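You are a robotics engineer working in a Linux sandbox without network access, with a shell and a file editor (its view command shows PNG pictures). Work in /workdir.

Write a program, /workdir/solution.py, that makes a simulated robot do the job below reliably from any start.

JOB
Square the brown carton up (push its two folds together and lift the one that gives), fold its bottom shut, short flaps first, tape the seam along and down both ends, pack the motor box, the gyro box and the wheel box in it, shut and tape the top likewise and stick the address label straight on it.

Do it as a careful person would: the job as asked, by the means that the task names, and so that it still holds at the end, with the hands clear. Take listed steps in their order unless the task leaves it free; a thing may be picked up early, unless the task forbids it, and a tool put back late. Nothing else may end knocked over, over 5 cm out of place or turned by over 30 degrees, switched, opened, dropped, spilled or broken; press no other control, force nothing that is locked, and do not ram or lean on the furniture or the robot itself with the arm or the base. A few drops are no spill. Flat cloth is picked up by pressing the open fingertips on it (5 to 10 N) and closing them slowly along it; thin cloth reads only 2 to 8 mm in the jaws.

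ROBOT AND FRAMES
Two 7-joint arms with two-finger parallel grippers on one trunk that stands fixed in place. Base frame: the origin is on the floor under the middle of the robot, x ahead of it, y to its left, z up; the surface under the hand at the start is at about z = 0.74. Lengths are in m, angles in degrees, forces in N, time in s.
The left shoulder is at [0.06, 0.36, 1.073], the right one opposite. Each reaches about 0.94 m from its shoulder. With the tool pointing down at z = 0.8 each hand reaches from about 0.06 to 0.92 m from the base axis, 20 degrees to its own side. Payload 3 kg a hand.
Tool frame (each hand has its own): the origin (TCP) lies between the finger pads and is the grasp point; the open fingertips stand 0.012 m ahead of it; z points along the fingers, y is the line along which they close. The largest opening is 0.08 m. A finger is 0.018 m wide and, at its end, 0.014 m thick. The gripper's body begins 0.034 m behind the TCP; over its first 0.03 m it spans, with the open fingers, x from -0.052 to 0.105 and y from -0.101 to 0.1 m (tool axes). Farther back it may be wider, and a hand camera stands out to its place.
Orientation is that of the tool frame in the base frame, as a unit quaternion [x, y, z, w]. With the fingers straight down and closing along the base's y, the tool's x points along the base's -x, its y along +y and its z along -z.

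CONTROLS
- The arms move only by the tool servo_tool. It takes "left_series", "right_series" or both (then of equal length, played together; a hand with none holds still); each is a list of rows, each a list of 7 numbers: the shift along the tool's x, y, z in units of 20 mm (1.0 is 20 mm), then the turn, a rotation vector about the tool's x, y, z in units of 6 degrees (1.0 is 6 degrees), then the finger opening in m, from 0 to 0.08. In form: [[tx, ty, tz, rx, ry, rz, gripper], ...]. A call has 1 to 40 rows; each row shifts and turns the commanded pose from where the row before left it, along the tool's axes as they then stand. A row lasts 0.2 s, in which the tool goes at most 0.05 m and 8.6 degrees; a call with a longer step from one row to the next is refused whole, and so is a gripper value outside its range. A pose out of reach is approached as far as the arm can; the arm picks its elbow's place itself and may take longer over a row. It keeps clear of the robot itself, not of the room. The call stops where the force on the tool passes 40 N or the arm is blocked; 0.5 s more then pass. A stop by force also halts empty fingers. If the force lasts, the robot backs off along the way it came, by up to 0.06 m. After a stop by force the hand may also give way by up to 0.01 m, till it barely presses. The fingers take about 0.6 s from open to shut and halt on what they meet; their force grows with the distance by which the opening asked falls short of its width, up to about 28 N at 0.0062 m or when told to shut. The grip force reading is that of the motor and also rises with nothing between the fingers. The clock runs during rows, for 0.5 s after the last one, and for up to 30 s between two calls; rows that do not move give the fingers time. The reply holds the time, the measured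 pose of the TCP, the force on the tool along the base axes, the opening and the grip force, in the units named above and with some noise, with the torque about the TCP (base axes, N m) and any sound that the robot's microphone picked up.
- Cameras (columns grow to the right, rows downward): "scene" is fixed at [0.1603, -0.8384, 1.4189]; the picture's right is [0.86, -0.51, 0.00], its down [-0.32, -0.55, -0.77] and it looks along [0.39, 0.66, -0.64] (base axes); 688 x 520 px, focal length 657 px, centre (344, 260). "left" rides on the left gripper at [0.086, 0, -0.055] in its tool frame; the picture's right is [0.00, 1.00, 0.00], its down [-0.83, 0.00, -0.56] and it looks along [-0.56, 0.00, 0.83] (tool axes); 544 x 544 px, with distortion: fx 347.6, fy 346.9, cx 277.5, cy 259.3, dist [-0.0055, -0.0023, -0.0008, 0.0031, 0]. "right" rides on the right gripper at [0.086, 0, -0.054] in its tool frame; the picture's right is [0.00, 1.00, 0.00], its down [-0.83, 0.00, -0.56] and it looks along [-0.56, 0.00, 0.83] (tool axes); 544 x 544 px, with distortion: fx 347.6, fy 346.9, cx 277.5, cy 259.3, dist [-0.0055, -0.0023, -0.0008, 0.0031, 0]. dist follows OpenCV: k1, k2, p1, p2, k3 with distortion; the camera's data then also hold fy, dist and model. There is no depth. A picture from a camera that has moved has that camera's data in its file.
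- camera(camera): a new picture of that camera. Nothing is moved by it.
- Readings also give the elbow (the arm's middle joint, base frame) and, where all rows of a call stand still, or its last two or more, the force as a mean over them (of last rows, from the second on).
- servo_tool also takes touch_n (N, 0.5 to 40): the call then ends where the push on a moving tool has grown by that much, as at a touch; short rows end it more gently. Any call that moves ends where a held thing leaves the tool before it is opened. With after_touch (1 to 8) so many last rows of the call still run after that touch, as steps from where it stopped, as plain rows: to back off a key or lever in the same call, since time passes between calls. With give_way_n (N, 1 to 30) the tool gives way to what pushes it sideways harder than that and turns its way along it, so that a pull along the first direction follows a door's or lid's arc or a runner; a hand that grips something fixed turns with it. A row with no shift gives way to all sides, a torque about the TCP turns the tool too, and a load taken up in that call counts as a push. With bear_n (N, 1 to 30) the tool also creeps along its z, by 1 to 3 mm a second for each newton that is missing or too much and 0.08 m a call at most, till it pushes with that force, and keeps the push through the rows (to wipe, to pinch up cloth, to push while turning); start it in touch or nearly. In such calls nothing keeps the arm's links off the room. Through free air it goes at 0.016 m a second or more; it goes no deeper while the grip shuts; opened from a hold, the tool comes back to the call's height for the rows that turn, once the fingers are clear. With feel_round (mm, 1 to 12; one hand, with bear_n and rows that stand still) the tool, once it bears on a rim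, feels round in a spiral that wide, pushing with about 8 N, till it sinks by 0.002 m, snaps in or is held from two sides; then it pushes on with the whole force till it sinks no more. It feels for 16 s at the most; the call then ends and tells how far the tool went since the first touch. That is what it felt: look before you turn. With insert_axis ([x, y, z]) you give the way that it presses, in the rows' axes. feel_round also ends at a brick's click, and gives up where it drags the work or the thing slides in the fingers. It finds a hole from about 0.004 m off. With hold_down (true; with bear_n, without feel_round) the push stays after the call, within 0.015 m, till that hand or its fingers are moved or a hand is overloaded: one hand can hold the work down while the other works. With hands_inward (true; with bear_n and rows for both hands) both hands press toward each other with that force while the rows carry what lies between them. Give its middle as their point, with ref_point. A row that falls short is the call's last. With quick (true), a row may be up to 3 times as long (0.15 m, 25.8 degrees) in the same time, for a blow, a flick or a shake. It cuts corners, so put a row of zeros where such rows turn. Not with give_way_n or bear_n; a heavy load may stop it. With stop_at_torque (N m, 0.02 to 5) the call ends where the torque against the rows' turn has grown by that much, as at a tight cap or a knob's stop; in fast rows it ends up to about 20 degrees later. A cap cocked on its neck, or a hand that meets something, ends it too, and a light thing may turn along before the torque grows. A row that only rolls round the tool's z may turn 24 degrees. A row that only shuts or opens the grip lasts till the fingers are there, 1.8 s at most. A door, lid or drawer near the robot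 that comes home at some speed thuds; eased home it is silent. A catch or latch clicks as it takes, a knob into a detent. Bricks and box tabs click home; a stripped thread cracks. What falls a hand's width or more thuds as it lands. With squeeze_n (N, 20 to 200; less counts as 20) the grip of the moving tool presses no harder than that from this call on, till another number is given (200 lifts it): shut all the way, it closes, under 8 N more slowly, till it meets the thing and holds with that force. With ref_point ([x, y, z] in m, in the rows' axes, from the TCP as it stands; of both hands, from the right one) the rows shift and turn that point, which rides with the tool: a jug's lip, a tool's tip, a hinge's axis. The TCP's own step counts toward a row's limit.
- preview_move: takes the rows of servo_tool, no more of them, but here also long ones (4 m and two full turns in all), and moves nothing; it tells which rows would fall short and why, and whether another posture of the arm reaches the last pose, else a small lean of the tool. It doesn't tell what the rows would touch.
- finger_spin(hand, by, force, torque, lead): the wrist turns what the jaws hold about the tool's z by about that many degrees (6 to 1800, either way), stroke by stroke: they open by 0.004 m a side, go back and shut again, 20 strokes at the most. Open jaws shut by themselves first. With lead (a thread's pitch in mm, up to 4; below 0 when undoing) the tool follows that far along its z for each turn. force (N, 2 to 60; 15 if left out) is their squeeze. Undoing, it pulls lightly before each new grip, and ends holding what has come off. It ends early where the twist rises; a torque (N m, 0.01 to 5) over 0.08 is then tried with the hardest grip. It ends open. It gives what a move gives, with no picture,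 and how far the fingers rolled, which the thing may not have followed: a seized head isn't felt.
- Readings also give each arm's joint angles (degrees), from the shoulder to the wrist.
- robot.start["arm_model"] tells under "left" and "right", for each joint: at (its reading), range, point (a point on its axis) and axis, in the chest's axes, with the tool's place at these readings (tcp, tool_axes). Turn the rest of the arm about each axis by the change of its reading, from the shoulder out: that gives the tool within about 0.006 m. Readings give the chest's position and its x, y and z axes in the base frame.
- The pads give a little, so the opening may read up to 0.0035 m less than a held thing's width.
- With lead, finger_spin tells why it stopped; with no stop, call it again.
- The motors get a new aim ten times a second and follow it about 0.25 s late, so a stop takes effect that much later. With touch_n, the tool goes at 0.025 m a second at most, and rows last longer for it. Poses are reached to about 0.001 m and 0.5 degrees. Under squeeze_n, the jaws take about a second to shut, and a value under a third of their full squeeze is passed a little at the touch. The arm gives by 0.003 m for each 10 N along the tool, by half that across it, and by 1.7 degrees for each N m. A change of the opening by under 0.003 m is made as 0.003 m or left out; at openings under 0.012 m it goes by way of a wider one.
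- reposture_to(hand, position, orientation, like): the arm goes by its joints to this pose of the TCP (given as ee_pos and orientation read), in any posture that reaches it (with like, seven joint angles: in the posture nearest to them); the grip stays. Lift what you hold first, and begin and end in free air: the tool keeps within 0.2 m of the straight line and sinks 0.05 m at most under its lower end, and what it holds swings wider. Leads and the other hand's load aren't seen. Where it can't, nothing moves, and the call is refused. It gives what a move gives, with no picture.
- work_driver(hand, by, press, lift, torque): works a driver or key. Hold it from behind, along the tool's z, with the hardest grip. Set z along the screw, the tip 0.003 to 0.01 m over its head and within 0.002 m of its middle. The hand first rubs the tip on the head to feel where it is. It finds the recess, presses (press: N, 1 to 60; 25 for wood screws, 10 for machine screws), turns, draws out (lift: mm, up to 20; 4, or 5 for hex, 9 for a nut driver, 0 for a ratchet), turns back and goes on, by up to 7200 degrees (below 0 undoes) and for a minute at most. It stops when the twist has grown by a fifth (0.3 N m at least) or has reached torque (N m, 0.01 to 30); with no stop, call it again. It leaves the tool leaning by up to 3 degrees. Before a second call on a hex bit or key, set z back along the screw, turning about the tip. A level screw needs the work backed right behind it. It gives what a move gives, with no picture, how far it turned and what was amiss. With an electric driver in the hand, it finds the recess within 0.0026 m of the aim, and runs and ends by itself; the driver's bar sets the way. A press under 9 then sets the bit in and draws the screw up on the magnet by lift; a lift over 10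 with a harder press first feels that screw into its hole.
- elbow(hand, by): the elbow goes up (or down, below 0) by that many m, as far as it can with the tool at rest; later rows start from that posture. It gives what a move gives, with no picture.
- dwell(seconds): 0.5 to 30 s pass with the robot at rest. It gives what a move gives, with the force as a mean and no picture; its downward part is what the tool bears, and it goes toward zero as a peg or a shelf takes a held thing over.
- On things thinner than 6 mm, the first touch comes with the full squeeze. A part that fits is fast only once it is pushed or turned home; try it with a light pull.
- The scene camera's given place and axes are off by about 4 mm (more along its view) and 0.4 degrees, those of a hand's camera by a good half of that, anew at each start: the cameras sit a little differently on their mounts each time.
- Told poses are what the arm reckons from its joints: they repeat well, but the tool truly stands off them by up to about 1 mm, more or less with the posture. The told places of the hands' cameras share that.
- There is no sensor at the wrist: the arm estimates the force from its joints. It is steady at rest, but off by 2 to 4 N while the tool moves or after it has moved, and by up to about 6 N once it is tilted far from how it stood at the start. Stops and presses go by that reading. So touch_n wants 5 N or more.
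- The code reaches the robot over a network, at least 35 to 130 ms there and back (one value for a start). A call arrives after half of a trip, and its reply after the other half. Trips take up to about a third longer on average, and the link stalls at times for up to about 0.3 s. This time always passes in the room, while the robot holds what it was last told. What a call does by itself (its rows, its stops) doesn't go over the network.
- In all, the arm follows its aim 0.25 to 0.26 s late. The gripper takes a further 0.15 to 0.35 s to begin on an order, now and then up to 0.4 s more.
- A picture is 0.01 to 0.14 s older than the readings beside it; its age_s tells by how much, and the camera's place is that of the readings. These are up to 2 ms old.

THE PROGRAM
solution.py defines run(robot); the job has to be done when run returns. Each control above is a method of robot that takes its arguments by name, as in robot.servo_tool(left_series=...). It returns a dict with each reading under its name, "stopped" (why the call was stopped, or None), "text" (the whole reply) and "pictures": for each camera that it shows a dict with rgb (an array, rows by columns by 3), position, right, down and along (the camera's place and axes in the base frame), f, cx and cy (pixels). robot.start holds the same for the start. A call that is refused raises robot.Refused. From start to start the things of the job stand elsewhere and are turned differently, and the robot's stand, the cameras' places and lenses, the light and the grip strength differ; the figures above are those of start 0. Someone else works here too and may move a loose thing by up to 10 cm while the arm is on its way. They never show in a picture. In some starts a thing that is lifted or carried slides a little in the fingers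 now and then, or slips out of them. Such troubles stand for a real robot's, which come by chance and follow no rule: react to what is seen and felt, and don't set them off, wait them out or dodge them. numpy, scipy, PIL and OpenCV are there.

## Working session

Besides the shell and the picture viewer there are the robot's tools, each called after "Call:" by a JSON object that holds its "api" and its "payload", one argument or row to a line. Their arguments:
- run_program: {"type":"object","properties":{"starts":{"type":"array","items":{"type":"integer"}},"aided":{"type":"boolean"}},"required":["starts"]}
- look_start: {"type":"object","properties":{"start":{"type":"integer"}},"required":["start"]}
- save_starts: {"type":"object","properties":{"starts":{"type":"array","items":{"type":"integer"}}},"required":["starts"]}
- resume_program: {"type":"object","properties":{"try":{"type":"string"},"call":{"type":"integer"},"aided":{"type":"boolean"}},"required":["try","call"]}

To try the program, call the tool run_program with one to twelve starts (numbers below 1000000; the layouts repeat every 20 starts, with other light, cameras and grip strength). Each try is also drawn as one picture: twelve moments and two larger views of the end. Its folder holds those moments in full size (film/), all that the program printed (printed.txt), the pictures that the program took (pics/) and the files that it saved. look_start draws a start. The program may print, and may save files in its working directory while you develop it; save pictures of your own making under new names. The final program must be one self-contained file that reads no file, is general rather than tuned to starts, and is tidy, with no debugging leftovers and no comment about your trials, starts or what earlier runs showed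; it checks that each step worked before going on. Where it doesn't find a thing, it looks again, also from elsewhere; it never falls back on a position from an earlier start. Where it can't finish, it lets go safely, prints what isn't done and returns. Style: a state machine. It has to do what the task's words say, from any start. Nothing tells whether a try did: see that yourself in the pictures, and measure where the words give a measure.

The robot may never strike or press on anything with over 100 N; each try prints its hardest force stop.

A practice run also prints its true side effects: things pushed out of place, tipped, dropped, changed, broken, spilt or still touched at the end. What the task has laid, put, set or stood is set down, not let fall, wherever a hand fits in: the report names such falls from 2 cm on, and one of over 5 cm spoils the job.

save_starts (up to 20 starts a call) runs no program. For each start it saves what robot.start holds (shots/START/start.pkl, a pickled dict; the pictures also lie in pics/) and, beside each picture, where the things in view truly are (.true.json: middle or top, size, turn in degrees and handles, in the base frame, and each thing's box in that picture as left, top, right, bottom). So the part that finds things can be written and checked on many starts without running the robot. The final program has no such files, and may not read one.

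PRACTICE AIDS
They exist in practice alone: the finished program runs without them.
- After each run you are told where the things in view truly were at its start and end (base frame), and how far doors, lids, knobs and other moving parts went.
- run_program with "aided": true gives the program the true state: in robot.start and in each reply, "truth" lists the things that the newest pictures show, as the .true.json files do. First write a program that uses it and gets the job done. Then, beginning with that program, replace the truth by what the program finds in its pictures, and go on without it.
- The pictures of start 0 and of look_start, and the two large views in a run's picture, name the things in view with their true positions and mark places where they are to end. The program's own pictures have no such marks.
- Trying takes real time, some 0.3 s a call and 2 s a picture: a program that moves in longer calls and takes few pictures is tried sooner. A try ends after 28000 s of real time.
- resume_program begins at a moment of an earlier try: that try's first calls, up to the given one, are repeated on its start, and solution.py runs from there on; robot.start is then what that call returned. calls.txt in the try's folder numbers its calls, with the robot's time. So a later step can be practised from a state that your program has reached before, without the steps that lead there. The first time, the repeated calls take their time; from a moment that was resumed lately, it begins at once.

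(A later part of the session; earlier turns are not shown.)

```bash
cd /workdir; wc src/*.py; cat src/a_base.py src/b_arms.py src/c_moves.py
```

```text
  173   589  4513 src/a_base.py
  221  1231 10807 src/b_arms.py
  233  1564 10165 src/c_moves.py
  367  2355 18701 src/d_eyes.py
  280  1891 15778 src/e_room.py
  617  3117 31448 src/f_job.py
 1891 10747 91412 total
"""Square, shut, tape, pack, close and label a carton with two arms."""

import math
import re
from collections import Counter
from contextlib import contextmanager, suppress
from functools import partial
from typing import NamedTuple

import cv2
import numpy as np
from scipy.optimize import least_squares, minimize
from scipy.spatial.transform import Rotation

# ---------------------------------------------------------------- geometry

X, Y, Z = np.eye(3)
ORIGIN = np.zeros(3)


def vec(*values):
    return np.array(values, float)


def unit(v):
    return v / np.linalg.norm(v)


def sin(degrees):
    return math.sin(math.radians(degrees))


def cos(degrees):
    return math.cos(math.radians(degrees))


def wrap(degrees, period=360):
    """The equal angle nearest to zero."""
    return (degrees + period / 2) % period - period / 2


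def heading(v):
    return math.degrees(math.atan2(v[1], v[0]))


def ramp(value, low, high):
    """0 at low, 1 at high."""
    return np.clip((value - low) / (high - low), 0, 1)


def span(start, stop, step):
    """Values after start, up to stop, at most step apart."""
    count = max(1, math.ceil(abs(stop - start) / step - 1e-9))
    return np.linspace(start, stop, count + 1)[1:]


def turned(axis, degrees):
    return cv2.Rodrigues(axis * math.radians(degrees))[0]


def axes(z, x):
    """The orientation with that z axis and its x axis nearest to x."""
    z = unit(z)
    x = unit(x - z * (x @ z))
    return np.column_stack([x, np.cross(z, x), z])


class Pose(NamedTuple):
    p: np.ndarray
    R: np.ndarray

    def __call__(self, points):
        return self.p + np.asarray(points) @ self.R.T

    def __matmul__(self, other):
        return Pose(self(other.p), self.R @ other.R)

    def inverse(self):
        return Pose(-self.p @ self.R, self.R.T)

    def shifted(self, shift):
        return Pose(self.p + shift, self.R)

    def blend(self, other, share):
        turn = Rotation.from_matrix(self.R.T @ other.R).as_rotvec()
        return Pose(self.p + share * (other.p - self.p), self.R @ cv2.Rodrigues(share * turn)[0])

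    def angle_to(self, other):
        return math.degrees(math.acos(np.clip((np.trace(self.R.T @ other.R) - 1) / 2, -1, 1)))

    @property
    def yaw(self):
        return heading(self.R[:, 0])


def place(x, y, z, yaw=0.0):
    return Pose(vec(x, y, z), turned(Z, yaw))


def twist(axis, degrees):
    return Pose(ORIGIN, turned(axis, degrees))


def apart(a, b):
    return np.linalg.norm((a.p - b.p)[:2])


def corners(low, high):
    return np.stack(np.meshgrid(*zip(low, high)), -1).reshape(-1, 3)


def circle(radius, count=48):
    return np.array([vec(radius * cos(angle), radius * sin(angle), 0) for angle in np.arange(count) * 360 / count])


def put(own, point, R):
    """The pose with orientation R whose own point lies at point."""
    return Pose(point - R @ own, R)


# ---------------------------------------------------------------- the things

TABLE = 0.74

# The carton's frame lies in the middle of its walls, x along the seam, z toward the end in work.
LENGTH, WIDTH = 0.095, 0.0675  # half of the inside
BOARD = 0.0035
FLAP = 0.067
SHORT_HINGE, LONG_HINGE, LID = 0.0415, 0.0455, 0.0465
ON_SIDE, ON_FLAPS, ON_BOTTOM = TABLE + 0.071, TABLE + 0.113, TABLE + LID  # heights of that middle
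FLAT_LENGTH, FLAT_WIDTH = LENGTH + WIDTH, 0.1115

BOXES = {"motor box": vec(0.068, 0.048, 0.036), "gyro box": vec(0.060, 0.042, 0.026),
         "wheel box": vec(0.086, 0.045, 0.030)}

# The gun's frame lies in its handle, x toward the roller, y toward the roll.
GUN_HEIGHT = TABLE + 0.029
HANDLE = corners((-0.1, -0.011, -0.012), (0.03, 0.011, 0.012))
ROLLER, ROLLER_RADIUS = vec(0.194, -0.033, 0), 0.012
NOSE = vec(0.2025, -0.0415, -0.028)
CREEP = 0.00033  # of the hanging gun out of the jaws, for each degree that it is levered in them
ROLL, ROLL_RADIUS = vec(0.0875, 0.0265, 0), 0.055
TAIL = 0.052  # of tape down each end

LEAFLET_LEAN, LEAFLET_TOP = 29.5, TABLE + 0.265


class Trouble(Exception):
    """A step did not go as it should."""


class OutOfReach(Trouble):
    """A hand fell short of a pose."""

    def __str__(self):
        return f"the {self.args[0]} hand fell short"


class Lost(Trouble):
    """A thing has slipped out of the hands."""


class Unseen(Trouble):
    """A thing was not found in the pictures."""

    def __str__(self):
        return f"the {self.args[0]} was not found"


def expect(condition, trouble, kind=Trouble):
    if not condition:
        raise kind(trouble)


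# ---------------------------------------------------------------- the arms

HANDS = LEFT, RIGHT = "left", "right"
SIDE = {LEFT: 1, RIGHT: -1}
SHOULDER = {hand: vec(0.06, 0.36 * SIDE[hand], 1.073) for hand in HANDS}
DOWN = axes(-Z, -X)
WRIST_MIDDLE = -45
CLEAR_HEIGHT = 1.04
PARK = {LEFT: Pose(vec(0.44, 0.24, 1.08), DOWN), RIGHT: Pose(vec(0.44, -0.52, 1.08), DOWN)}
PARK_JOINTS = {LEFT: [18, -25, 0, 145, 0, 60, 18], RIGHT: [-23, -23, 0, 143, 0, 60, -23]}
ELBOW_OUT = [-45, 55, 75, 96, -40, 80, -78]  # of the right arm, so that the left hand can work beside its forearm
WRIST_ACROSS = [45, 0, 0, 140, 115, 30, -135]  # of the left arm, so that its hand can point to the right


def hand_parts(opening):
    """Boxes that outline a hand: fingers, palm, motor, camera and wrist."""
    return [((-0.009, opening / 2, -0.034), (0.009, opening / 2 + 0.015, 0.012)),
            ((-0.009, -opening / 2 - 0.015, -0.034), (0.009, -opening / 2, 0.012)),
            ((-0.019, -0.102, -0.15), (0.019, 0.102, -0.036)),
            ((-0.052, -0.016, -0.078), (-0.026, 0.016, -0.034)),
            ((0.067, -0.013, -0.075), (0.105, 0.013, -0.036)),
            ((-0.042, -0.042, -0.26), (0.042, 0.042, -0.1))]


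def lean_and_spin(R):
    """Splits an orientation into a lean from the vertical and a spin from DOWN."""
    axis = np.cross(-Z, R[:, 2])
    size = np.linalg.norm(axis)
    lean = axis / size * math.atan2(size, -R[2, 2]) if size > 1e-9 else ORIGIN
    return lean, heading(-cv2.Rodrigues(-lean)[0] @ R[:, 0])


def wrist_angle(hand, pose, near=WRIST_MIDDLE):
    """About what the last joint reads at that pose, and the spin that goes with it."""
    bearing = heading(pose.p - SHOULDER[hand])
    angle = near + wrap(SIDE[hand] * (lean_and_spin(pose.R)[1] - bearing) - near)
    return angle, bearing + SIDE[hand] * angle


def within_reach(hand, pose):
    """That pose, drawn in or out if the arm would be stretched or folded up."""
    arm = pose(-0.23 * Z) - SHOULDER[hand]
    out, limits = math.hypot(*arm[:2]), np.sqrt(np.maximum(vec(0.3, 0.76) ** 2 - arm[2] ** 2, 0))
    return pose.shifted((np.clip(out, *limits) - out) * unit(arm * (X + Y)))


class Arms:
    """Moves the hands through poses given in the base frame."""

    def __init__(self, robot):
        self.robot = robot
        self.reading = robot.start
        self.aim = {hand: self.pose(hand) for hand in HANDS}
        self.opening = {hand: float(np.clip(self.gap(hand), 0, 0.08)) for hand in HANDS}
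        self.heard = ""
        self.trail = []

    def pose(self, hand):
        turn = Rotation.from_quat(self.reading[hand + "_orientation"])
        return Pose(vec(*self.reading[hand + "_ee_pos"]), turn.as_matrix())

    def gap(self, hand):
        return self.reading[hand + "_finger_gap"]

    def holds(self, hand):
        """Whether the shut fingers are kept apart by something thick."""
        return self.opening[hand] == 0 and self.gap(hand) > 0.012

    def squeeze(self):
        """By how much a thing between the hands keeps them farther apart than they were told to be."""
        return np.linalg.norm(self.pose(LEFT).p - self.pose(RIGHT).p) - np.linalg.norm(self.aim[LEFT].p - self.aim[RIGHT].p)

    def order(self, control, **arguments):
        try:
            self.reading = getattr(self.robot, control)(**arguments)
        except self.robot.Refused as refusal:
            raise Trouble(f"the robot refused: {refusal}") from None
        self.heard += " ".join(str(value) for key, value in self.reading.items() if "heard" in key)

    def dwell(self, seconds):
        self.order("dwell", seconds=seconds)

    def settle(self, hands=HANDS):
        """Takes the measured poses for the commanded ones."""
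        for hand in hands:
            self.aim[hand] = self.pose(hand)

    def rows(self, hand, poses):
        rows, last = [], self.aim[hand]
        for pose in poses:
            step = last.inverse() @ pose
            turn = Rotation.from_matrix(step.R).as_rotvec(degrees=True)
            rows.append([*map(float, step.p / 0.02), *map(float, turn / 6), self.opening[hand]])
            last = pose
        return rows

    def play(self, paths, **options):
        """One row for each pose. Tells whether a touch that was asked for ended it."""
        count = len(next(iter(paths.values())))
        for first in range(0, count, 40):
            part = {hand: path[first:first + 40] for hand, path in paths.items()}
            holding = [hand for hand in part if self.holds(hand)]
            self.order("servo_tool", **{hand + "_series": self.rows(hand, path) for hand, path in part.items()}, **options)
            stopped = self.reading["stopped"] or ""
            row = re.search(r"row (\d+)", stopped)
            gone = int(row[1]) - 1 if row else 40
            self.trail.append(({hand: [self.aim[hand], *path[:gone]] for hand, path in part.items()}, dict(self.opening)))
            self.aim.update({hand: path[-1] for hand, path in part.items()})
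            touched = "touch_n" in options and "force on the tool" in stopped
            short = [hand for hand in part if hand + " hand out of reach" in self.reading["text"]]
            if stopped or short:
                self.settle(HANDS if stopped and "changed by" not in stopped else part)
            expect(all(map(self.holds, holding)), "a thing has slipped out of the fingers", Lost)
            if touched:
                return True
            expect(not stopped, "a move was " + stopped.split(";")[0].split(" (the")[0])
            if short:
                raise OutOfReach(short[0])
        return False

    def move(self, ways, opening=None, step=0.04, turn=8, **options):
        """Straight lines from pose to pose; with two hands, their poses are reached together."""
        if opening is not None:
            self.opening.update({hand: float(opening) for hand in ways})
        paths = {hand: [] for hand in ways}
        now = {hand: self.aim[hand] for hand in ways}
        for goals in zip(*ways.values()):
            goals = dict(zip(ways, goals))
            size = max(max(np.linalg.norm(goal.p - now[hand].p) / step, goal.angle_to(now[hand]) / turn)
                       for hand, goal in goals.items())
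            for hand, goal in goals.items():
                paths[hand] += [now[hand].blend(goal, share) for share in span(0, 1, 1 / max(size, 1))]
            now = goals
        return self.play(paths, **options)

    def persist(self, ways, tries=3, **options):
        """Like move, but after a jolt has stopped the hands they go on from where they are."""
        try:
            self.move(ways, **options)
        except Trouble as trouble:
            if isinstance(trouble, Lost) or tries == 1:
                raise
            behind = np.sum([[np.linalg.norm(pose.p - self.aim[hand].p) for pose in way] for hand, way in ways.items()], 0)
            self.persist({hand: way[behind.argmin():] for hand, way in ways.items()}, tries - 1, step=0.004)

    def shift(self, hands, by, **options):
        return self.move({hand: [self.aim[hand].shifted(by)] for hand in hands}, **options)

    def grip(self, hand, opening, **options):
        self.opening[hand] = float(opening)
        self.order("servo_tool", **{hand + "_series": self.rows(hand, [self.aim[hand]])}, **options)
        self.trail.append(({hand: [self.aim[hand]]}, dict(self.opening)))

    @contextmanager
    def undone_on_trouble(self):
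        """If something goes wrong within, the hands go back the way they came, and so put back what they hold."""
        self.trail = []
        try:
            yield
        except Lost:
            raise
        except Trouble:
            for ways, openings in self.trail[::-1]:
                for hand in ways:
                    if self.opening[hand] != openings[hand]:
                        self.grip(hand, openings[hand])
                self.move({hand: way[::-1] for hand, way in ways.items()}, step=0.02, turn=8.5)
            raise

    def flight(self, hand, goal, height):
        """Up, over and down, turning the way that the wrist allows."""
        start = self.aim[hand]
        spins = (wrist_angle(hand, start, self.reading[hand + "_joint angles"][6])[1],
                 wrist_angle(hand, goal)[1])
        leans = lean_and_spin(start.R)[0], lean_and_spin(goal.R)[0]
        ends = [pose.shifted(Z * max(0, height - pose.p[2])) for pose in (start, goal)]
        size = max(np.linalg.norm(ends[1].p - ends[0].p) / 0.045,
                   math.hypot(spins[1] - spins[0], math.degrees(np.linalg.norm(leans[1] - leans[0]))) / 7.5)
        over = [Pose(ends[0].p + share * (ends[1].p - ends[0].p),
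                     cv2.Rodrigues(leans[0] + share * (leans[1] - leans[0]))[0]
                     @ turned(Z, spins[0] + share * (spins[1] - spins[0])) @ DOWN)
                for share in span(0, 1, 1 / max(size, 1))]
        return [ends[0]], over, [goal]

    def fly(self, goals, opening, height):
        ways = {hand: [] for hand in goals}
        for legs in zip(*(self.flight(hand, goal, height) for hand, goal in goals.items())):
            count = max(map(len, legs))
            for hand, leg in zip(goals, legs):
                ways[hand] += leg + leg[-1:] * (count - len(leg))
        pace = 0.55 if any(map(self.holds, goals)) else 1
        self.move(ways, opening=opening, step=0.048 * pace, turn=8.4 * pace)

    def travel(self, goals, opening=None, height=CLEAR_HEIGHT):
        """Takes hands through free air, above that height; an arm that falls short draws back and starts anew."""
        try:
            self.fly(goals, opening, height)
        except OutOfReach as short:
            hand, = short.args
            if "other arm" in self.reading["text"]:
                self.shift([hand], 0.1 * SIDE[hand] * Y)
            else:
                self.reposture(hand, PARK[hand], PARK_JOINTS[hand])
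            self.fly(goals, opening, height)

    def reposture(self, hand, pose, joints):
        """Takes a hand to that pose, with the arm's joints about at those angles."""
        self.order("reposture_to", hand=hand, position=pose.p.tolist(), like=joints,
                   orientation=Rotation.from_matrix(pose.R).as_quat().tolist())
        if self.reading["stopped"]:
            self.settle()
            raise Trouble(f"the {hand} arm was stopped while it changed its posture")
        self.aim[hand] = pose

    def park(self, hands=HANDS):
        """Takes the hands out of the way, and elbows that have wandered back to their usual places."""
        self.travel({hand: PARK[hand] for hand in hands})
        for hand in hands:
            if np.abs(vec(*self.reading[hand + "_joint angles"]) - PARK_JOINTS[hand]).max() > 15:
                self.reposture(hand, PARK[hand], PARK_JOINTS[hand])

# ---------------------------------------------------------------- where the hands go
# Each function gives hand poses in the frame of the thing that is worked on.

NEAR_EDGE, FAR_EDGE = vec(0.009, 0, 0.012), vec(-0.009, 0, 0.012)  # of the fingertips, as from the camera
FINGER_WIDTH = 0.018
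GUN_GRIP = Pose(0.017 * X, np.diag([-1.0, 1, -1]))
CLAMP_OPENING, HOLD_OPENING, SHORT_OPENING = 0.03, 0.042, 0.055
GRASP_SLACK = 0.02  # by which the jaws are wider than a box
BOX_SQUEEZE = 24
FAR_LEAN = 5  # of the gun at the carton's far end


def leaning(push, degrees, camera):
    """Fingers down and tipped toward push; camera tells the side on which the camera rides."""
    return axes(push * sin(degrees) - Z * cos(degrees), camera)


def at(frame, beats):
    """Turns a list of {hand: pose in that frame} into {hand: list of poses in the base frame}."""
    return {hand: [frame @ beat[hand] for beat in beats] for hand in beats[0]}


def backstop(rise=0.0):
    """The left fingertips behind the flat carton's left fold."""
    return put(FAR_EDGE, vec(-FLAT_LENGTH - 0.0075, 0, rise), leaning(X, 5, -X))


def at_fold(x, z):
    """The right fingertips at the flat carton's right fold."""
    return put(NEAR_EDGE, vec(x, 0, z), leaning(-X, 20, -X))


def at_both_folds():
    return {LEFT: backstop(0.007), RIGHT: at_fold(FLAT_LENGTH + 0.01, 0.0082)}


def opening_arc(angle):
    """Where the right fold is led while the walls stand at that angle, and how the backstop rises.

    Past the ride angle the left wall leans on the left hand's body, and the carton slides away from it.
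    """
    ride, arm = 49.7, 0.0625
    leaned = max(angle, ride)
    x = 0.138 + 2 * WIDTH * (cos(angle) - 1) + np.interp(angle, (6, 22), (0, 0.008)) + arm * (cos(ride) - cos(leaned))
    z = 0.0082 + 2 * WIDTH * (sin(angle) - 0.035) - np.interp(angle, (50, 60), (0, 0.002))
    return x, z, arm * (sin(leaned) - sin(ride))


def on_top_wall(angle, rise):
    """The left fingertips on the upper wall, while the end walls stand at that angle."""
    return backstop(rise + 2 * WIDTH * sin(angle) + 0.004).shifted((0.078 + 2 * WIDTH * cos(angle)) * X)


def tube_hold(gap, rise=0.0):
    """Both hands from above on the end walls of the squared tube, which lies with its top flaps toward y.

    They are rolled, so that the two fingertips of each bear at different heights and keep the walls upright.
    """
    reach = LENGTH + BOARD + gap
    return {LEFT: put(FAR_EDGE, vec(-reach, 0, 0.044 + rise), turned(X, 20) @ leaning(X, 22, -X)),
            RIGHT: put(NEAR_EDGE, vec(reach, 0, 0.044 + rise), turned(X, -20) @ leaning(-X, 22, -X))}


def tube_clamp(gap):
    """Both hands from the sides on the tube's end walls, rolled so that they can tip it a quarter turn."""
    down = Y * sin(55) - Z * cos(55)
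    return {hand: put(NEAR_EDGE, vec(0, -0.018, 0.038) - inward * (LENGTH + BOARD + gap),
                      axes(inward * cos(18) + down * sin(18), inward))
            for hand, inward in ((LEFT, X), (RIGHT, -X))}


def flap_pinch(rise=0.0):
    """The right hand astride the upright right long flap."""
    return Pose(vec(0, -WIDTH - BOARD / 2, LONG_HINGE + FLAP - 0.016 + rise), DOWN)


def on_short_flaps(inside, height):
    """Each hand astride an end wall, its inner fingertip that far inside and above the hinge."""
    beat = {}
    for hand, inward in ((LEFT, X), (RIGHT, -X)):
        R = leaning(inward, 18, SIDE[hand] * Y) @ turned(Y, -18)
        finger = vec(0, math.copysign(SHORT_OPENING / 2, R[:, 1] @ inward), 0.012)
        beat[hand] = put(finger, inward * (inside - LENGTH) + Z * (SHORT_HINGE + height), R)
    return beat


def on_long_flaps(angle, rise=0.0, out=0.0):
    """The fingertips on the outside of the long flaps, folded in by that angle."""
    beat = {}
    for hand in HANDS:
        inward = -SIDE[hand] * Y
        R = leaning(inward, 22, -inward)
        along, face = inward * sin(angle) + Z * cos(angle), Z * sin(angle) - inward * cos(angle)
        reach = FLAP * along + 0.019 * R[:, 2] if angle < -22 else 0.048 * along
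        point = -inward * (WIDTH + out) + Z * (LONG_HINGE + rise) + reach + BOARD * face - SIDE[hand] * 0.02 * X
        beat[hand] = put(FAR_EDGE, point, R)
    return beat


def in_long_flaps(angle, rise=0.0):
    """The fingertips on the inside of the long flaps, folded in by that angle."""
    beat = {}
    for hand in HANDS:
        inward = -SIDE[hand] * Y
        point = (-inward * WIDTH + Z * (LONG_HINGE + rise) - SIDE[hand] * 0.02 * X
                 + 0.05 * (inward * sin(angle) + Z * cos(angle)))
        beat[hand] = put(NEAR_EDGE, point, leaning(inward, 20, -inward))
    return beat


def on_both_short_flaps(rise):
    """The left fingertips on both short flaps, out of the right long flap's sweep."""
    return put(NEAR_EDGE, vec(0, 0.04, SHORT_HINGE + rise), leaning(-Y, 12, Y))


def box_grip(size, rise=0.0):
    """A hand on the box's upper rim, a little toward the end at which its camera rides."""
    return Pose(vec(-0.014, 0, size[2] / 2 + 0.003 + rise), DOWN)


def box_touches(size):
    """The ways to set both fingertips on a box, as far apart as its top allows: each with its opening."""
    top = (TABLE + size[2]) * Z
    for spin in range(0, 360, 30):
        room = min((size[0] - 0.018) / max(abs(sin(spin)), 0.1), (size[1] - 0.018) / max(abs(cos(spin)), 0.1))
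        for touch in (put(0.012 * Z, top, DOWN), put(NEAR_EDGE, top, leaning(X, 18, -X))):
            yield twist(Z, spin) @ touch, room - 0.014


def in_carton(end, height):
    """A hand between the short flaps, toward that end (1 is far, -1 near), its camera toward the other."""
    return Pose(vec(0.029 * end, 0, height), axes(-Z, -end * X))


def across_seam(rise):
    """The left fingertips on both long flaps, near the robot's end, the wrist away from the right arm."""
    push = vec(cos(50), -sin(50), 0)
    return put(NEAR_EDGE, vec(-0.06, 0, LID + rise), leaning(push, 30, -push))


def across_far_end(rise):
    """The right fingertips on both long flaps alike, so that they don't turn the carton."""
    return put(NEAR_EDGE, vec(0.07, 0, LID + rise), leaning(-X, 30, -X))


def beside_seam(rise):
    """The left fingertips on the left edge of the lid, out of the gun's way."""
    return put(NEAR_EDGE, vec(-0.01, 0.058, LID + rise), leaning(-Y, 30, Y))


def gun_raised(gun, grip):
    """The hand's way while it raises the lying gun about its nose; held level, the gun would tip in the fingers."""
    way = [gun @ put(NOSE, NOSE, turned(vec(cos(30), sin(30), 0), angle)) @ grip for angle in range(0, 56, 5)]
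    return way[:4] + [within_reach(RIGHT, pose) for pose in way[4:] + [way[-1].shifted(vec(-0.06, 0, 0.08))]]


def gun_at(x, z, lean, skew=0.0):
    """The gun with its roller there, running toward the robot, its handle leaning back by that angle.

    The farther it leans, the more of the skew turns it to the left, about the roller's right end.
    """
    nose, roll = -Z * cos(lean) - X * sin(lean), X * cos(lean) - Z * sin(lean)
    R = turned(Z, skew * ramp(lean, -10, -45)) @ np.column_stack([nose, roll, np.cross(nose, roll)])
    return put(ROLLER + 0.025 * Z, vec(x, -0.025, z), R)


def close_stations(*stations):
    """Stations of (x, z, lean, lever) on the way through those, close enough to keep the roller on its line."""
    found = []
    for start, stop in zip(stations, stations[1:]):
        size = max(math.hypot(*(stop - start)[:2]) / 0.007, abs(stop[2] - start[2]) / 3, abs(stop[3] - start[3]) / 2, 1)
        found += [start + share * (stop - start) for share in span(0, 1, 1 / size)]
    return found


def side_clamp(lean, gap):
    """Both hands on the long walls of the carton standing upright, leaning from above by that angle.

    With a lean below 0 they lean from below, and the fingertips' other edge bears.
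    """
    beat = {}
    for hand in HANDS:
        inward = -SIDE[hand] * Y
        R = axes(inward * cos(lean) - Z * sin(lean), Z)
        edge, height = (NEAR_EDGE, 0.022) if lean >= 0 else (FAR_EDGE, 0.004)
        beat[hand] = put(edge, height * Z - inward * (WIDTH + BOARD + gap), R)
    return beat


CAMERA = Pose(vec(0.086, 0, -0.055), Rotation.from_matrix(
    np.column_stack([Y, vec(-0.828, 0, -0.561), vec(-0.561, 0, 0.828)])).as_matrix())


def viewpoint(target, bearing, elevation, distance):
    """The hand whose camera sees the target from that bearing, clear of its own fingers."""
    back = vec(cos(bearing), sin(bearing), 0)
    eye = target + distance * (back * cos(elevation) + Z * sin(elevation))
    along = -back * cos(elevation - 8) - Z * sin(elevation - 8)
    return Pose(eye, axes(along, np.cross(back, Z))) @ CAMERA.inverse()


def on_label(x, z, pitch):
    """The left hand holding the label by the end from which the frame's x runs."""
    return Pose(vec(x, 0, z), axes(X * cos(pitch) - Z * sin(pitch), Y))


def label_press(x, z, lean=0):
    """The right fingertips side by side on the label, leaning away from the left hand."""
    return put(NEAR_EDGE if lean else 0.012 * Z, vec(x, 0, z), leaning(-X, lean, X))


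def above(point, attempt=0):
    """A viewpoint over that point of the table; each further attempt looks from elsewhere."""
    bearing, elevation = ((180, 76), (150, 68), (210, 68))[attempt % 3]
    return viewpoint(vec(np.clip(point[0], 0.42, 0.7), point[1], TABLE), bearing, elevation, 0.42)


def around(pose, attempt=0):
    """Viewpoints for both hands, across opposite corners of the carton."""
    bearing = 65 + wrap(pose.yaw - 15, 90) + (0, -18, 18)[attempt % 3]
    return {hand: viewpoint(pose.p, bearing - 180 * (hand == RIGHT), 48, 0.33 + 0.03 * (attempt > 0)) for hand in HANDS}


def from_the_right(pose):
    """A viewpoint for the right hand while the left one is at the carton."""
    return viewpoint(pose.p, pose.yaw - 80, 50, 0.33)


def facing_ends(pose, attempt=0):
    """Viewpoints from which the left hand sees the carton's lid and far end, the right hand its lid and near end."""
    bearing = pose.yaw + (36, 28, 44)[attempt % 3]
    return {hand: viewpoint(pose.p, bearing - 180 * (hand == RIGHT), 42, 0.37) for hand in HANDS}
```

```bash
cd /workdir; cat src/d_eyes.py
```

```text
# ---------------------------------------------------------------- seeing

def bridged(image, reach):
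    """The image with its gaps filled, where they are at most twice that many pixels wide in some direction."""
    filled = []
    for angle in range(0, 180, 30):
        line, way = np.zeros((2 * reach + 1,) * 2, np.uint8), np.round(reach * vec(cos(angle), sin(angle))).astype(int)
        cv2.line(line, (reach - way).tolist(), (reach + way).tolist(), 1)
        filled.append(cv2.morphologyEx(image, cv2.MORPH_CLOSE, line | line[::-1, ::-1]))
    return np.max(filled, 0)


# How well a pixel's redness, yellowness and brightness suit a colour.
COLOURS = {
    "card": lambda r, y, b: ramp(r, 0.04, 0.11) * ramp(y, 0.07, 0.15) * ramp(r, 0.5, 0.42) * np.maximum(ramp(y, 0.52, 0.44), ramp(b, -0.8, -0.65)),
    "red": lambda r, y, b: ramp(r - np.maximum(y, 0), 0.15, 0.3),
    "motor box": lambda r, y, b: ramp(-r - y, 0.15, 0.27),
    "gyro box": lambda r, y, b: np.maximum(ramp(y - r, 0.12, 0.28), ramp(b, -0.1, 0.05) * ramp(y - r, 0.02, 0.06)) * ramp(r, -0.03, -0.09),
    "wheel box": lambda r, y, b: np.maximum(ramp(r, 0.42, 0.5), ramp(r - y / 2, 0.09, 0.15)) * ramp(y, -0.02, 0.03) * ramp(r + b, -0.9, -0.7),
    "dark": lambda r, y, b: ramp(b, -0.4, -0.6) * ramp(np.abs(r + 0.04), 0.16, 0.1) * ramp(np.abs(y + 0.05), 0.2, 0.13),
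    "white": lambda r, y, b: ramp(b, -0.55, -0.35) * ramp(np.hypot(r, y), 0.2, 0.1),
}


def table_tones(tones, rgb):
    """The redness, yellowness and brightness of the white table."""
    red, yellow, bright = tones
    pale = (np.abs(red - 0.05) < 0.14) & (np.abs(yellow - 0.1) < 0.17) & (bright > np.percentile(bright, 97) - 0.5)
    white = pale & (np.max(rgb, 2) < 250)
    if white.sum() < 2000:
        white = bright >= np.percentile(bright, 90)
    return np.array([np.median(red[white]), np.median(yellow[white]), np.median(bright[pale | white])], np.float32)


class View:
    """A hand camera's picture, with its colours taken relative to the white table."""

    def __init__(self, picture, hand, opening, white=None):
        self.hand = hand
        self.eye = Pose(vec(*picture["position"]), np.column_stack([picture[axis] for axis in ("right", "down", "along")]))
        self.focal, self.centre = vec(picture["f"], picture.get("fy", picture["f"])), vec(picture["cx"], picture["cy"])
        self.dist = vec(*picture.get("dist", [0] * 5))
        light = np.log(cv2.GaussianBlur(np.asarray(picture["rgb"], np.float32), (0, 0), 0.8) + 8)
        tones = np.stack([light[..., 0] - light[..., 1], light[..., 1] - light[..., 2], light[..., 1]])
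        self.white = table_tones(tones, picture["rgb"]) if white is None else white
        self.red, self.yellow, self.bright = tones - self.white[:, None, None]
        self.free = np.ones(self.bright.shape, np.uint8)
        finger = corners((-0.013, opening / 2 - 0.003, -0.034), (0.014, opening / 2 + 0.03, 0.016))
        for part in (finger, finger * vec(1, -1, 1), corners((-0.02, -0.1, -0.04), (0.023, 0.1, -0.033))):
            self.hide(hand(part))
        self.maps = {}

    def hide(self, part):
        """Leaves out what lies behind that convex part."""
        cv2.fillConvexPoly(self.free, cv2.convexHull(self.pixels(part).astype(np.int32)), 0)

    def correct(self, mount_error):
        self.eye = Pose(self.eye(mount_error), self.eye.R)
        return self

    def votes(self, colour):
        """1 where that colour shows, -1 where it doesn't, 0 behind the fingers."""
        if colour not in self.maps:
            match = COLOURS[colour](self.red, self.yellow, self.bright).astype(np.float32)
            if colour in BOXES:
                glare = ramp(self.bright, 0.15, 0.3)
                match = np.maximum(bridged(match, int(5.5 / (self.eye.p[2] - TABLE))), glare / 2)
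            self.maps[colour] = (2 * match - 1) * self.free
        return self.maps[colour]

    def pixels(self, points):
        local = (points - self.eye.p) @ self.eye.R
        xy = local[..., :2] / np.maximum(local[..., 2:], 0.01)
        k1, k2, p1, p2, _ = self.dist
        r2 = np.minimum((xy ** 2).sum(-1, keepdims=True), 2)
        tangential = vec(p2, p1)
        return (xy * (1 + k1 * r2 + k2 * r2 ** 2 + 2 * (xy @ tangential)[..., None]) + r2 * tangential) * self.focal + self.centre

    def sample(self, image, points):
        """The image's values at those points; nan where they aren't seen."""
        pixels = self.pixels(points).astype(np.float32)
        rows = pixels.reshape(-1, pixels.shape[-2], 2)
        image = np.where(self.free, image, np.float32("nan"))
        return cv2.remap(image, rows, None, cv2.INTER_LINEAR, borderValue=math.nan).reshape(pixels.shape[:-1])

    def count(self, colour, parts):
        """The sum of the votes within the outline of those convex parts, and the outline's area."""
        outlines = [self.pixels(part) for part in parts]
        points, size = np.vstack(outlines), self.free.shape[::-1]
        low, high = (np.clip(corner, 0, size).astype(int) for corner in (points.min(0), points.max(0) + 2))
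        if (high <= low).any():
            return 0.0, 0
        mask = np.zeros((high - low)[::-1], np.uint8)
        for outline in outlines:
            cv2.fillConvexPoly(mask, cv2.convexHull((16 * (outline - low)).astype(np.int32)), 1, shift=4)
        area = cv2.countNonZero(mask)
        return cv2.mean(self.votes(colour)[low[1]:high[1], low[0]:high[0]], mask)[0] * area, area

    def shows(self, colour, part):
        votes, area = self.count(colour, [part])
        return votes > 0.1 * area


PADS = np.array([[0.002, -0.0445, 0.0004], [0.002, 0.0445, 0.0004]])  # the middles of the dark pads, with the jaws wide open


def find_mount_error(views):
    """How far a camera sits from its told place, in its own axes, by where its views show the pads."""
    view, brightest = views[0], np.max([view.bright for view in views], 0)
    pads, seen = view.hand(PADS), []
    for corner in np.maximum(view.pixels(pads).astype(int) - 75, 0):
        window = brightest[corner[1]:corner[1] + 150, corner[0]:corner[0] + 150]
        dark = cv2.morphologyEx((window < np.percentile(window, 8) + 0.5).astype(np.uint8), cv2.MORPH_OPEN, np.ones((7, 7)))
        _, _, stats, middles = cv2.connectedComponentsWithStats(dark)
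        seen.append(corner + middles[1 + stats[1:, cv2.CC_STAT_AREA].argmax()])
    error = least_squares(lambda shift: (view.pixels(pads - view.eye.R @ shift) - seen).ravel(), ORIGIN, x_scale=0.001).x
    return error if np.linalg.norm(error) < 0.012 else ORIGIN


def mosaic(views, image, xs, ys, z):
    """Each view's image on a level plane: rows along x, columns along y."""
    points = np.stack(np.meshgrid(xs, ys, [z], indexing="ij"), -1)[:, :, 0]
    return np.array([view.sample(image(view), points) for view in views])


def mean_seen(images):
    seen = np.isfinite(images)
    return np.where(seen, images, 0).sum(0) / np.maximum(seen.sum(0), 1)


def spots(views, colour, z, radius, xs, ys, count=3):
    """Where, within those ranges, most of a disc at that height has the colour."""
    step = 0.004
    xs, ys = np.arange(*xs, step), np.arange(*ys, step)
    image = mean_seen(mosaic(views, lambda view: view.votes(colour) + 1, xs, ys, z)).astype(np.float32)
    size = 2 * round(radius / step) + 1
    image = cv2.filter2D(image, -1, cv2.getStructuringElement(cv2.MORPH_ELLIPSE, (size, size)).astype(np.float32), borderType=cv2.BORDER_CONSTANT)
    found, least = [], image.max() / 2
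    while len(found) < count and image.max() > least:
        i, j = np.unravel_index(image.argmax(), image.shape)
        found.append(vec(xs[i], ys[j], 0))
        cv2.circle(image, (int(j), int(i)), size, 0, -1)
    return found


def agreement(views, layers):
    """The votes for a model, given as layers of (colour, weight, convex parts), and the most that there could be."""
    counts = [(weight * votes, max(weight, 0) * area) for colour, weight, parts in layers for view in views
              for votes, area in [view.count(colour, parts)]]
    return np.sum(counts, 0)


def fit(views, model, guesses, steps):
    """The model's values that suit the views best, and how well they do (1 at best)."""
    loss = lambda values: -agreement(views, model(*values))[0]
    values = vec(*min(guesses, key=loss))
    for scale in (1, 0.4, 0.12):
        simplex = values + scale * np.vstack([np.zeros(len(values)), np.diag(steps)])
        values = minimize(loss, values, method="Nelder-Mead", options=dict(initial_simplex=simplex, maxfev=22 * len(values))).x
    votes, most = agreement(views, model(*values))
    return values, votes / max(most, 1)


class Shape(NamedTuple):
    """How a rigid thing looks, in its own frame."""
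    name: str
    height: float  # of its frame
    layers: list
    mark: np.ndarray  # the middle of a patch in the first layer's colour
    radius: float  # of that patch
    least: float  # agreement by which it counts as found
    period: int = 360


LABEL = corners((-0.045, -0.03, 0), (0.045, 0.03, 0))
LABEL_ON_FEEDER, LABEL_ON_CARTON = place(-0.038, 0, 0), place(0, 0.032, LID)

FLAT = Shape("carton", TABLE, [("card", 1, [corners((-FLAT_LENGTH, -FLAT_WIDTH, 0.002), (FLAT_LENGTH, FLAT_WIDTH, 0.009))])],
             0.01 * Z, 0.12, 0.7, 180)
GUN = Shape("tape gun", GUN_HEIGHT,
            [("red", 1, [HANDLE, ROLL + circle(0.037, 24) + 0.026 * Z])],
            ROLL + 0.026 * Z, 0.037, 0.5)
FEEDER = Shape("label feeder", TABLE + 0.075,
               [("dark", 1, [corners((-0.059, -0.06, -0.075), (0.059, 0.06, 0)), LABEL_ON_FEEDER(LABEL)]),
                ("dark", -2, [LABEL_ON_FEEDER(LABEL)])], -0.025 * Z, 0.06, 0.4)
STUCK_LABEL = Shape("label", ON_BOTTOM + LID, [("white", 2, [LABEL]), ("white", -1, [LABEL + 0.007 * np.sign(LABEL)])],
                    ORIGIN, 0.03, 0.3, 180)


def box_shape(name, floor=TABLE):
    half = BOXES[name] / 2
    return Shape(name, floor + half[2], [(name, 1, [corners(-half, half)])], half * Z, 0.03, 0.15, 180)


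def fit_shape(views, shape, marks, yaws):
    """The pose of the thing, whose mark is near one of those points."""
    def pose(x, y, yaw):
        return put(shape.mark, vec(x, y, shape.height + shape.mark[2]), turned(Z, wrap(yaw)))

    def model(*values):
        frame = pose(*values)
        return [(colour, weight, [frame(part) for part in parts]) for colour, weight, parts in shape.layers]

    fits = [fit(views, model, [(*mark[:2], yaw) for yaw in yaws], (0.012, 0.012, 8)) for mark in marks]
    values, quality = max(fits, key=lambda fitted: agreement(views, model(*fitted[0]))[0], default=(ORIGIN, 0))
    if quality < shape.least:
        raise Unseen(shape.name)
    return pose(*values)


def find(views, shape, xs, ys):
    """The pose of the thing, wherever within those ranges it is."""
    marks = spots(views, shape.layers[0][0], shape.height + shape.mark[2], shape.radius, xs, ys)
    return fit_shape(views, shape, marks, range(0, shape.period, 6))


def find_near(views, shape, pose, within=0.13):
    x, y, _ = pose(shape.mark)
    return find(views, shape, (x - within, x + within), (y - within, y + within))


def find_again(views, shape, pose, within=0.012):
    """The pose of the thing from close by; it has to be about where it was."""
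    found = fit_shape(views, shape, [pose(shape.mark)], [pose.yaw])
    expect(apart(found, pose) < within and found.angle_to(pose) < 10, f"the {shape.name} has moved")
    return found


WORK_X, WORK_Y = (0.2, 0.9), (-0.55, 0.15)


def find_flat(views):
    """The flat carton, its x toward the fold that is farther from the slits in its upper layer."""
    flat = find(views, FLAT, WORK_X, WORK_Y)

    def slit(pose):
        points = np.stack(np.meshgrid(np.linspace(-0.04, -0.021, 20), np.r_[-0.1:-0.055:10j, 0.055:0.1:10j], [0.01]), -1)[:, :, 0]
        profiles = np.array([view.sample(view.bright, pose(points)) for view in views])
        return mean_seen((profiles.max(2) - profiles.min(2)).ravel())

    return max((flat, flat @ twist(Z, 180)), key=slit) @ place(-0.003, 0, 0)


def find_table(views):
    """The x of the table's front edge and the y of its left edge."""
    def edge(values, profile):
        rise = cv2.filter2D(profile, -1, np.sign(np.arange(-3.0, 4))[:, None], borderType=cv2.BORDER_REPLICATE)
        if rise.max() < 1:
            raise Unseen("table's edge")
        return values[rise.argmax()]

    image = lambda xs, ys: mean_seen(mosaic(views, lambda view: (view.votes("white") + 1) / 2, xs, ys, TABLE))
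    xs, ys = np.arange(0.2, 0.55, 0.003), np.arange(0.38, 0, -0.003)
    front = edge(xs, np.percentile(image(xs, np.arange(-0.45, 0.1, 0.01)), 80, axis=1))
    return front, edge(ys, np.percentile(image(front + np.arange(0.01, 0.15, 0.005), ys), 70, axis=0))


def find_leaflet(views, front):
    """The line of shadow at the foot of the leaflet that stands behind the work; its x runs across that line."""
    xs, ys = np.arange(0.36, 0.6, 0.002), np.arange(-0.12, 0.12, 0.008)
    points = np.stack(np.meshgrid(xs, ys, [0], indexing="ij"), -1)[:, :, 0]
    frames, strength = [place(front, -0.2, TABLE, yaw) for yaw in np.arange(-14, 14.1, 0.7)], []
    for frame in frames:
        bright = np.array([view.sample(view.bright, frame(points)) for view in views])
        beside = np.minimum(np.roll(bright, 9, 1), np.roll(bright, -3, 1))
        strength.append(np.median(mean_seen(np.clip(beside - bright, 0, 0.2) * (beside > -0.5)), 1))
    strength = np.array(strength)[:, 9:-3]
    strong = np.flatnonzero(strength.max(0) > max(0.03, 0.6 * strength.max()))
    if not strong.size:
        raise Unseen("leaflet")
    nearest = strength[:, :strong[0] + 6]
    row, column = np.unravel_index(nearest.argmax(), nearest.shape)
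    return frames[row] @ place(xs[9 + column], 0, 0)


FLAPS = {"far": X, "near": -X, "left": Y, "right": -Y}  # each with the way that its wall faces


def carton_shape(depth, shear, flaps):
    """The body, down to that depth, and the flaps, folded in by those angles."""
    half = vec(LENGTH + BOARD, WIDTH + BOARD, 0)
    parts = [corners(-half - depth * Z, half + LONG_HINGE * Z)]
    for outward, angle in zip(FLAPS.values(), flaps):
        hinge = outward * half + Z * (SHORT_HINGE if outward[0] else LONG_HINGE)
        tip = hinge + FLAP * (Z * cos(angle) - outward * sin(angle))
        side = np.cross(Z, outward) * half
        parts.append(np.array([hinge - side, hinge + side, tip - 0.96 * side, tip + 0.96 * side]))
    return [part + np.outer(part[:, 1], X) * sin(shear) for part in parts]


def find_tube(views, guess):
    """The squared carton lying on its side, and by how much its end walls lean."""
    def model(x, y, yaw, shear):
        frame = place(x, y, ON_SIDE, yaw) @ twist(X, 90)
        return [("card", 1, [frame(part) for part in carton_shape(FLAT_WIDTH, shear, [0] * 4)])]

    starts = [guess.p, *spots(views, "card", ON_SIDE, 0.1, WORK_X, WORK_Y, 1)]
    (x, y, yaw, shear), quality = fit(views, model, [(*start[:2], guess.yaw + by, 0) for start in starts for by in range(-90, 90, 10)], (0.01, 0.01, 5, 8))
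    if quality < 0.8:
        raise Unseen("carton")
    return place(x, y, ON_SIDE, TIP_YAW + wrap(yaw - TIP_YAW, 180)), shear


def find_carton(views, guess, flaps):
    """The upright carton and its flaps' angles. An angle that hardly shows in the outline stays as expected."""
    z = guess.p[2]

    def model(angles, x, y, yaw, shear):
        return [("card", 1, [place(x, y, z, yaw)(part) for part in carton_shape(z - TABLE, shear, angles.values())])]

    def merit(angles, values):
        surprise = sum(min((angles[flap] - flaps[flap]) ** 2 / 1600, 1) for flap in FLAPS)
        return agreement(views, model(angles, *values))[0] - 2500 * surprise

    def refined(values):
        angles = flaps
        for steps in (range(-180, 181, 10), range(-8, 9, 2)):
            for flap in FLAPS:
                trials = [{**angles, flap: angles[flap] + by} for by in steps if abs(angles[flap] + by) <= 90]
                angles = max(trials, key=lambda trial: merit(trial, values))
            values, quality = fit(views, partial(model, angles), [values], (0.004, 0.004, 2, 3))
        return angles, values, quality

    starts = [guess.p, *spots(views, "card", z, 0.08, WORK_X, WORK_Y, 1)]
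    guesses = [(*start[:2], guess.yaw + by, 0) for start in starts for by in range(-90, 90, 10)]
    moved, _ = fit(views, partial(model, flaps), guesses, (0.01, 0.01, 5, 3))
    angles, values, quality = max(refined(moved), refined((*guess.p[:2], guess.yaw, 0)), key=lambda found: merit(*found[:2]))
    if quality < 0.55:
        raise Unseen("carton")
    return place(*values[:2], z, values[2]), angles


def find_slip(view, colour, body, ways):
    """How far a body, given in the hand's frame, has tipped between the fingers and slid those ways."""
    def slip(pitch, *slides):
        return Pose(np.dot(slides, ways), turned(Y, pitch))

    guesses = [(pitch, slide, *[0] * len(ways[1:])) for pitch in range(-40, 41, 5) for slide in (0, -0.008, 0.008)]
    values, quality = fit([view], lambda *values: [(colour, 1, [(view.hand @ slip(*values))(body)])], guesses, [3] + [0.003] * len(ways))
    expect(quality > 0.15, "thing in the hand", Unseen)
    return slip(*values)


def find_gun_grip(view):
    """The hand's pose in the frame of the gun, by the well-lit part of the handle."""
    view.hide(view.hand(corners((-0.06, -0.04, -0.012), (0.022, 0.04, -0.012))))
    grip = GUN_GRIP @ Pose(ORIGIN, find_slip(view, "red", GUN_GRIP.inverse()(HANDLE), [Y]).R.T)
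    return grip if grip.angle_to(GUN_GRIP) > 1.5 else GUN_GRIP


def tape_shows(views, face, xs):
    """Whether, at each of those x, the middle of a face differs in colour from its two sides in one of the views."""
    strips = [np.linspace(y - 0.009, y + 0.009, 9) for y in (-0.046, 0, 0.046)]
    points = face(np.stack(np.meshgrid(xs, np.concatenate(strips), [0], indexing="ij"), -1)[:, :, 0])
    contrasts = []
    for view in views:
        tones = np.array([view.sample(image, points) for image in (view.red, view.yellow / 2)])
        contrasts.append(np.hypot(*np.median(tones.reshape(2, -1, 3, 9), 3) @ vec(-0.5, 1, -0.5)))
    return (np.array(contrasts) > 0.022).any(0).all()


def is_taped(views, carton):
    """Whether tape runs along the lid and down both ends; the first view faces the far end, the other the near one."""
    ends = [carton @ Pose(outward * (LENGTH + BOARD) + LID * Z, axes(outward, -Z)) for outward in (X, -X)]
    return (tape_shows(views, carton.shifted(LID * Z), np.linspace(-0.085, 0.085, 9))
            and all(tape_shows([view], end, (0.014, 0.022, 0.03)) for view, end in zip(views, ends)))
```

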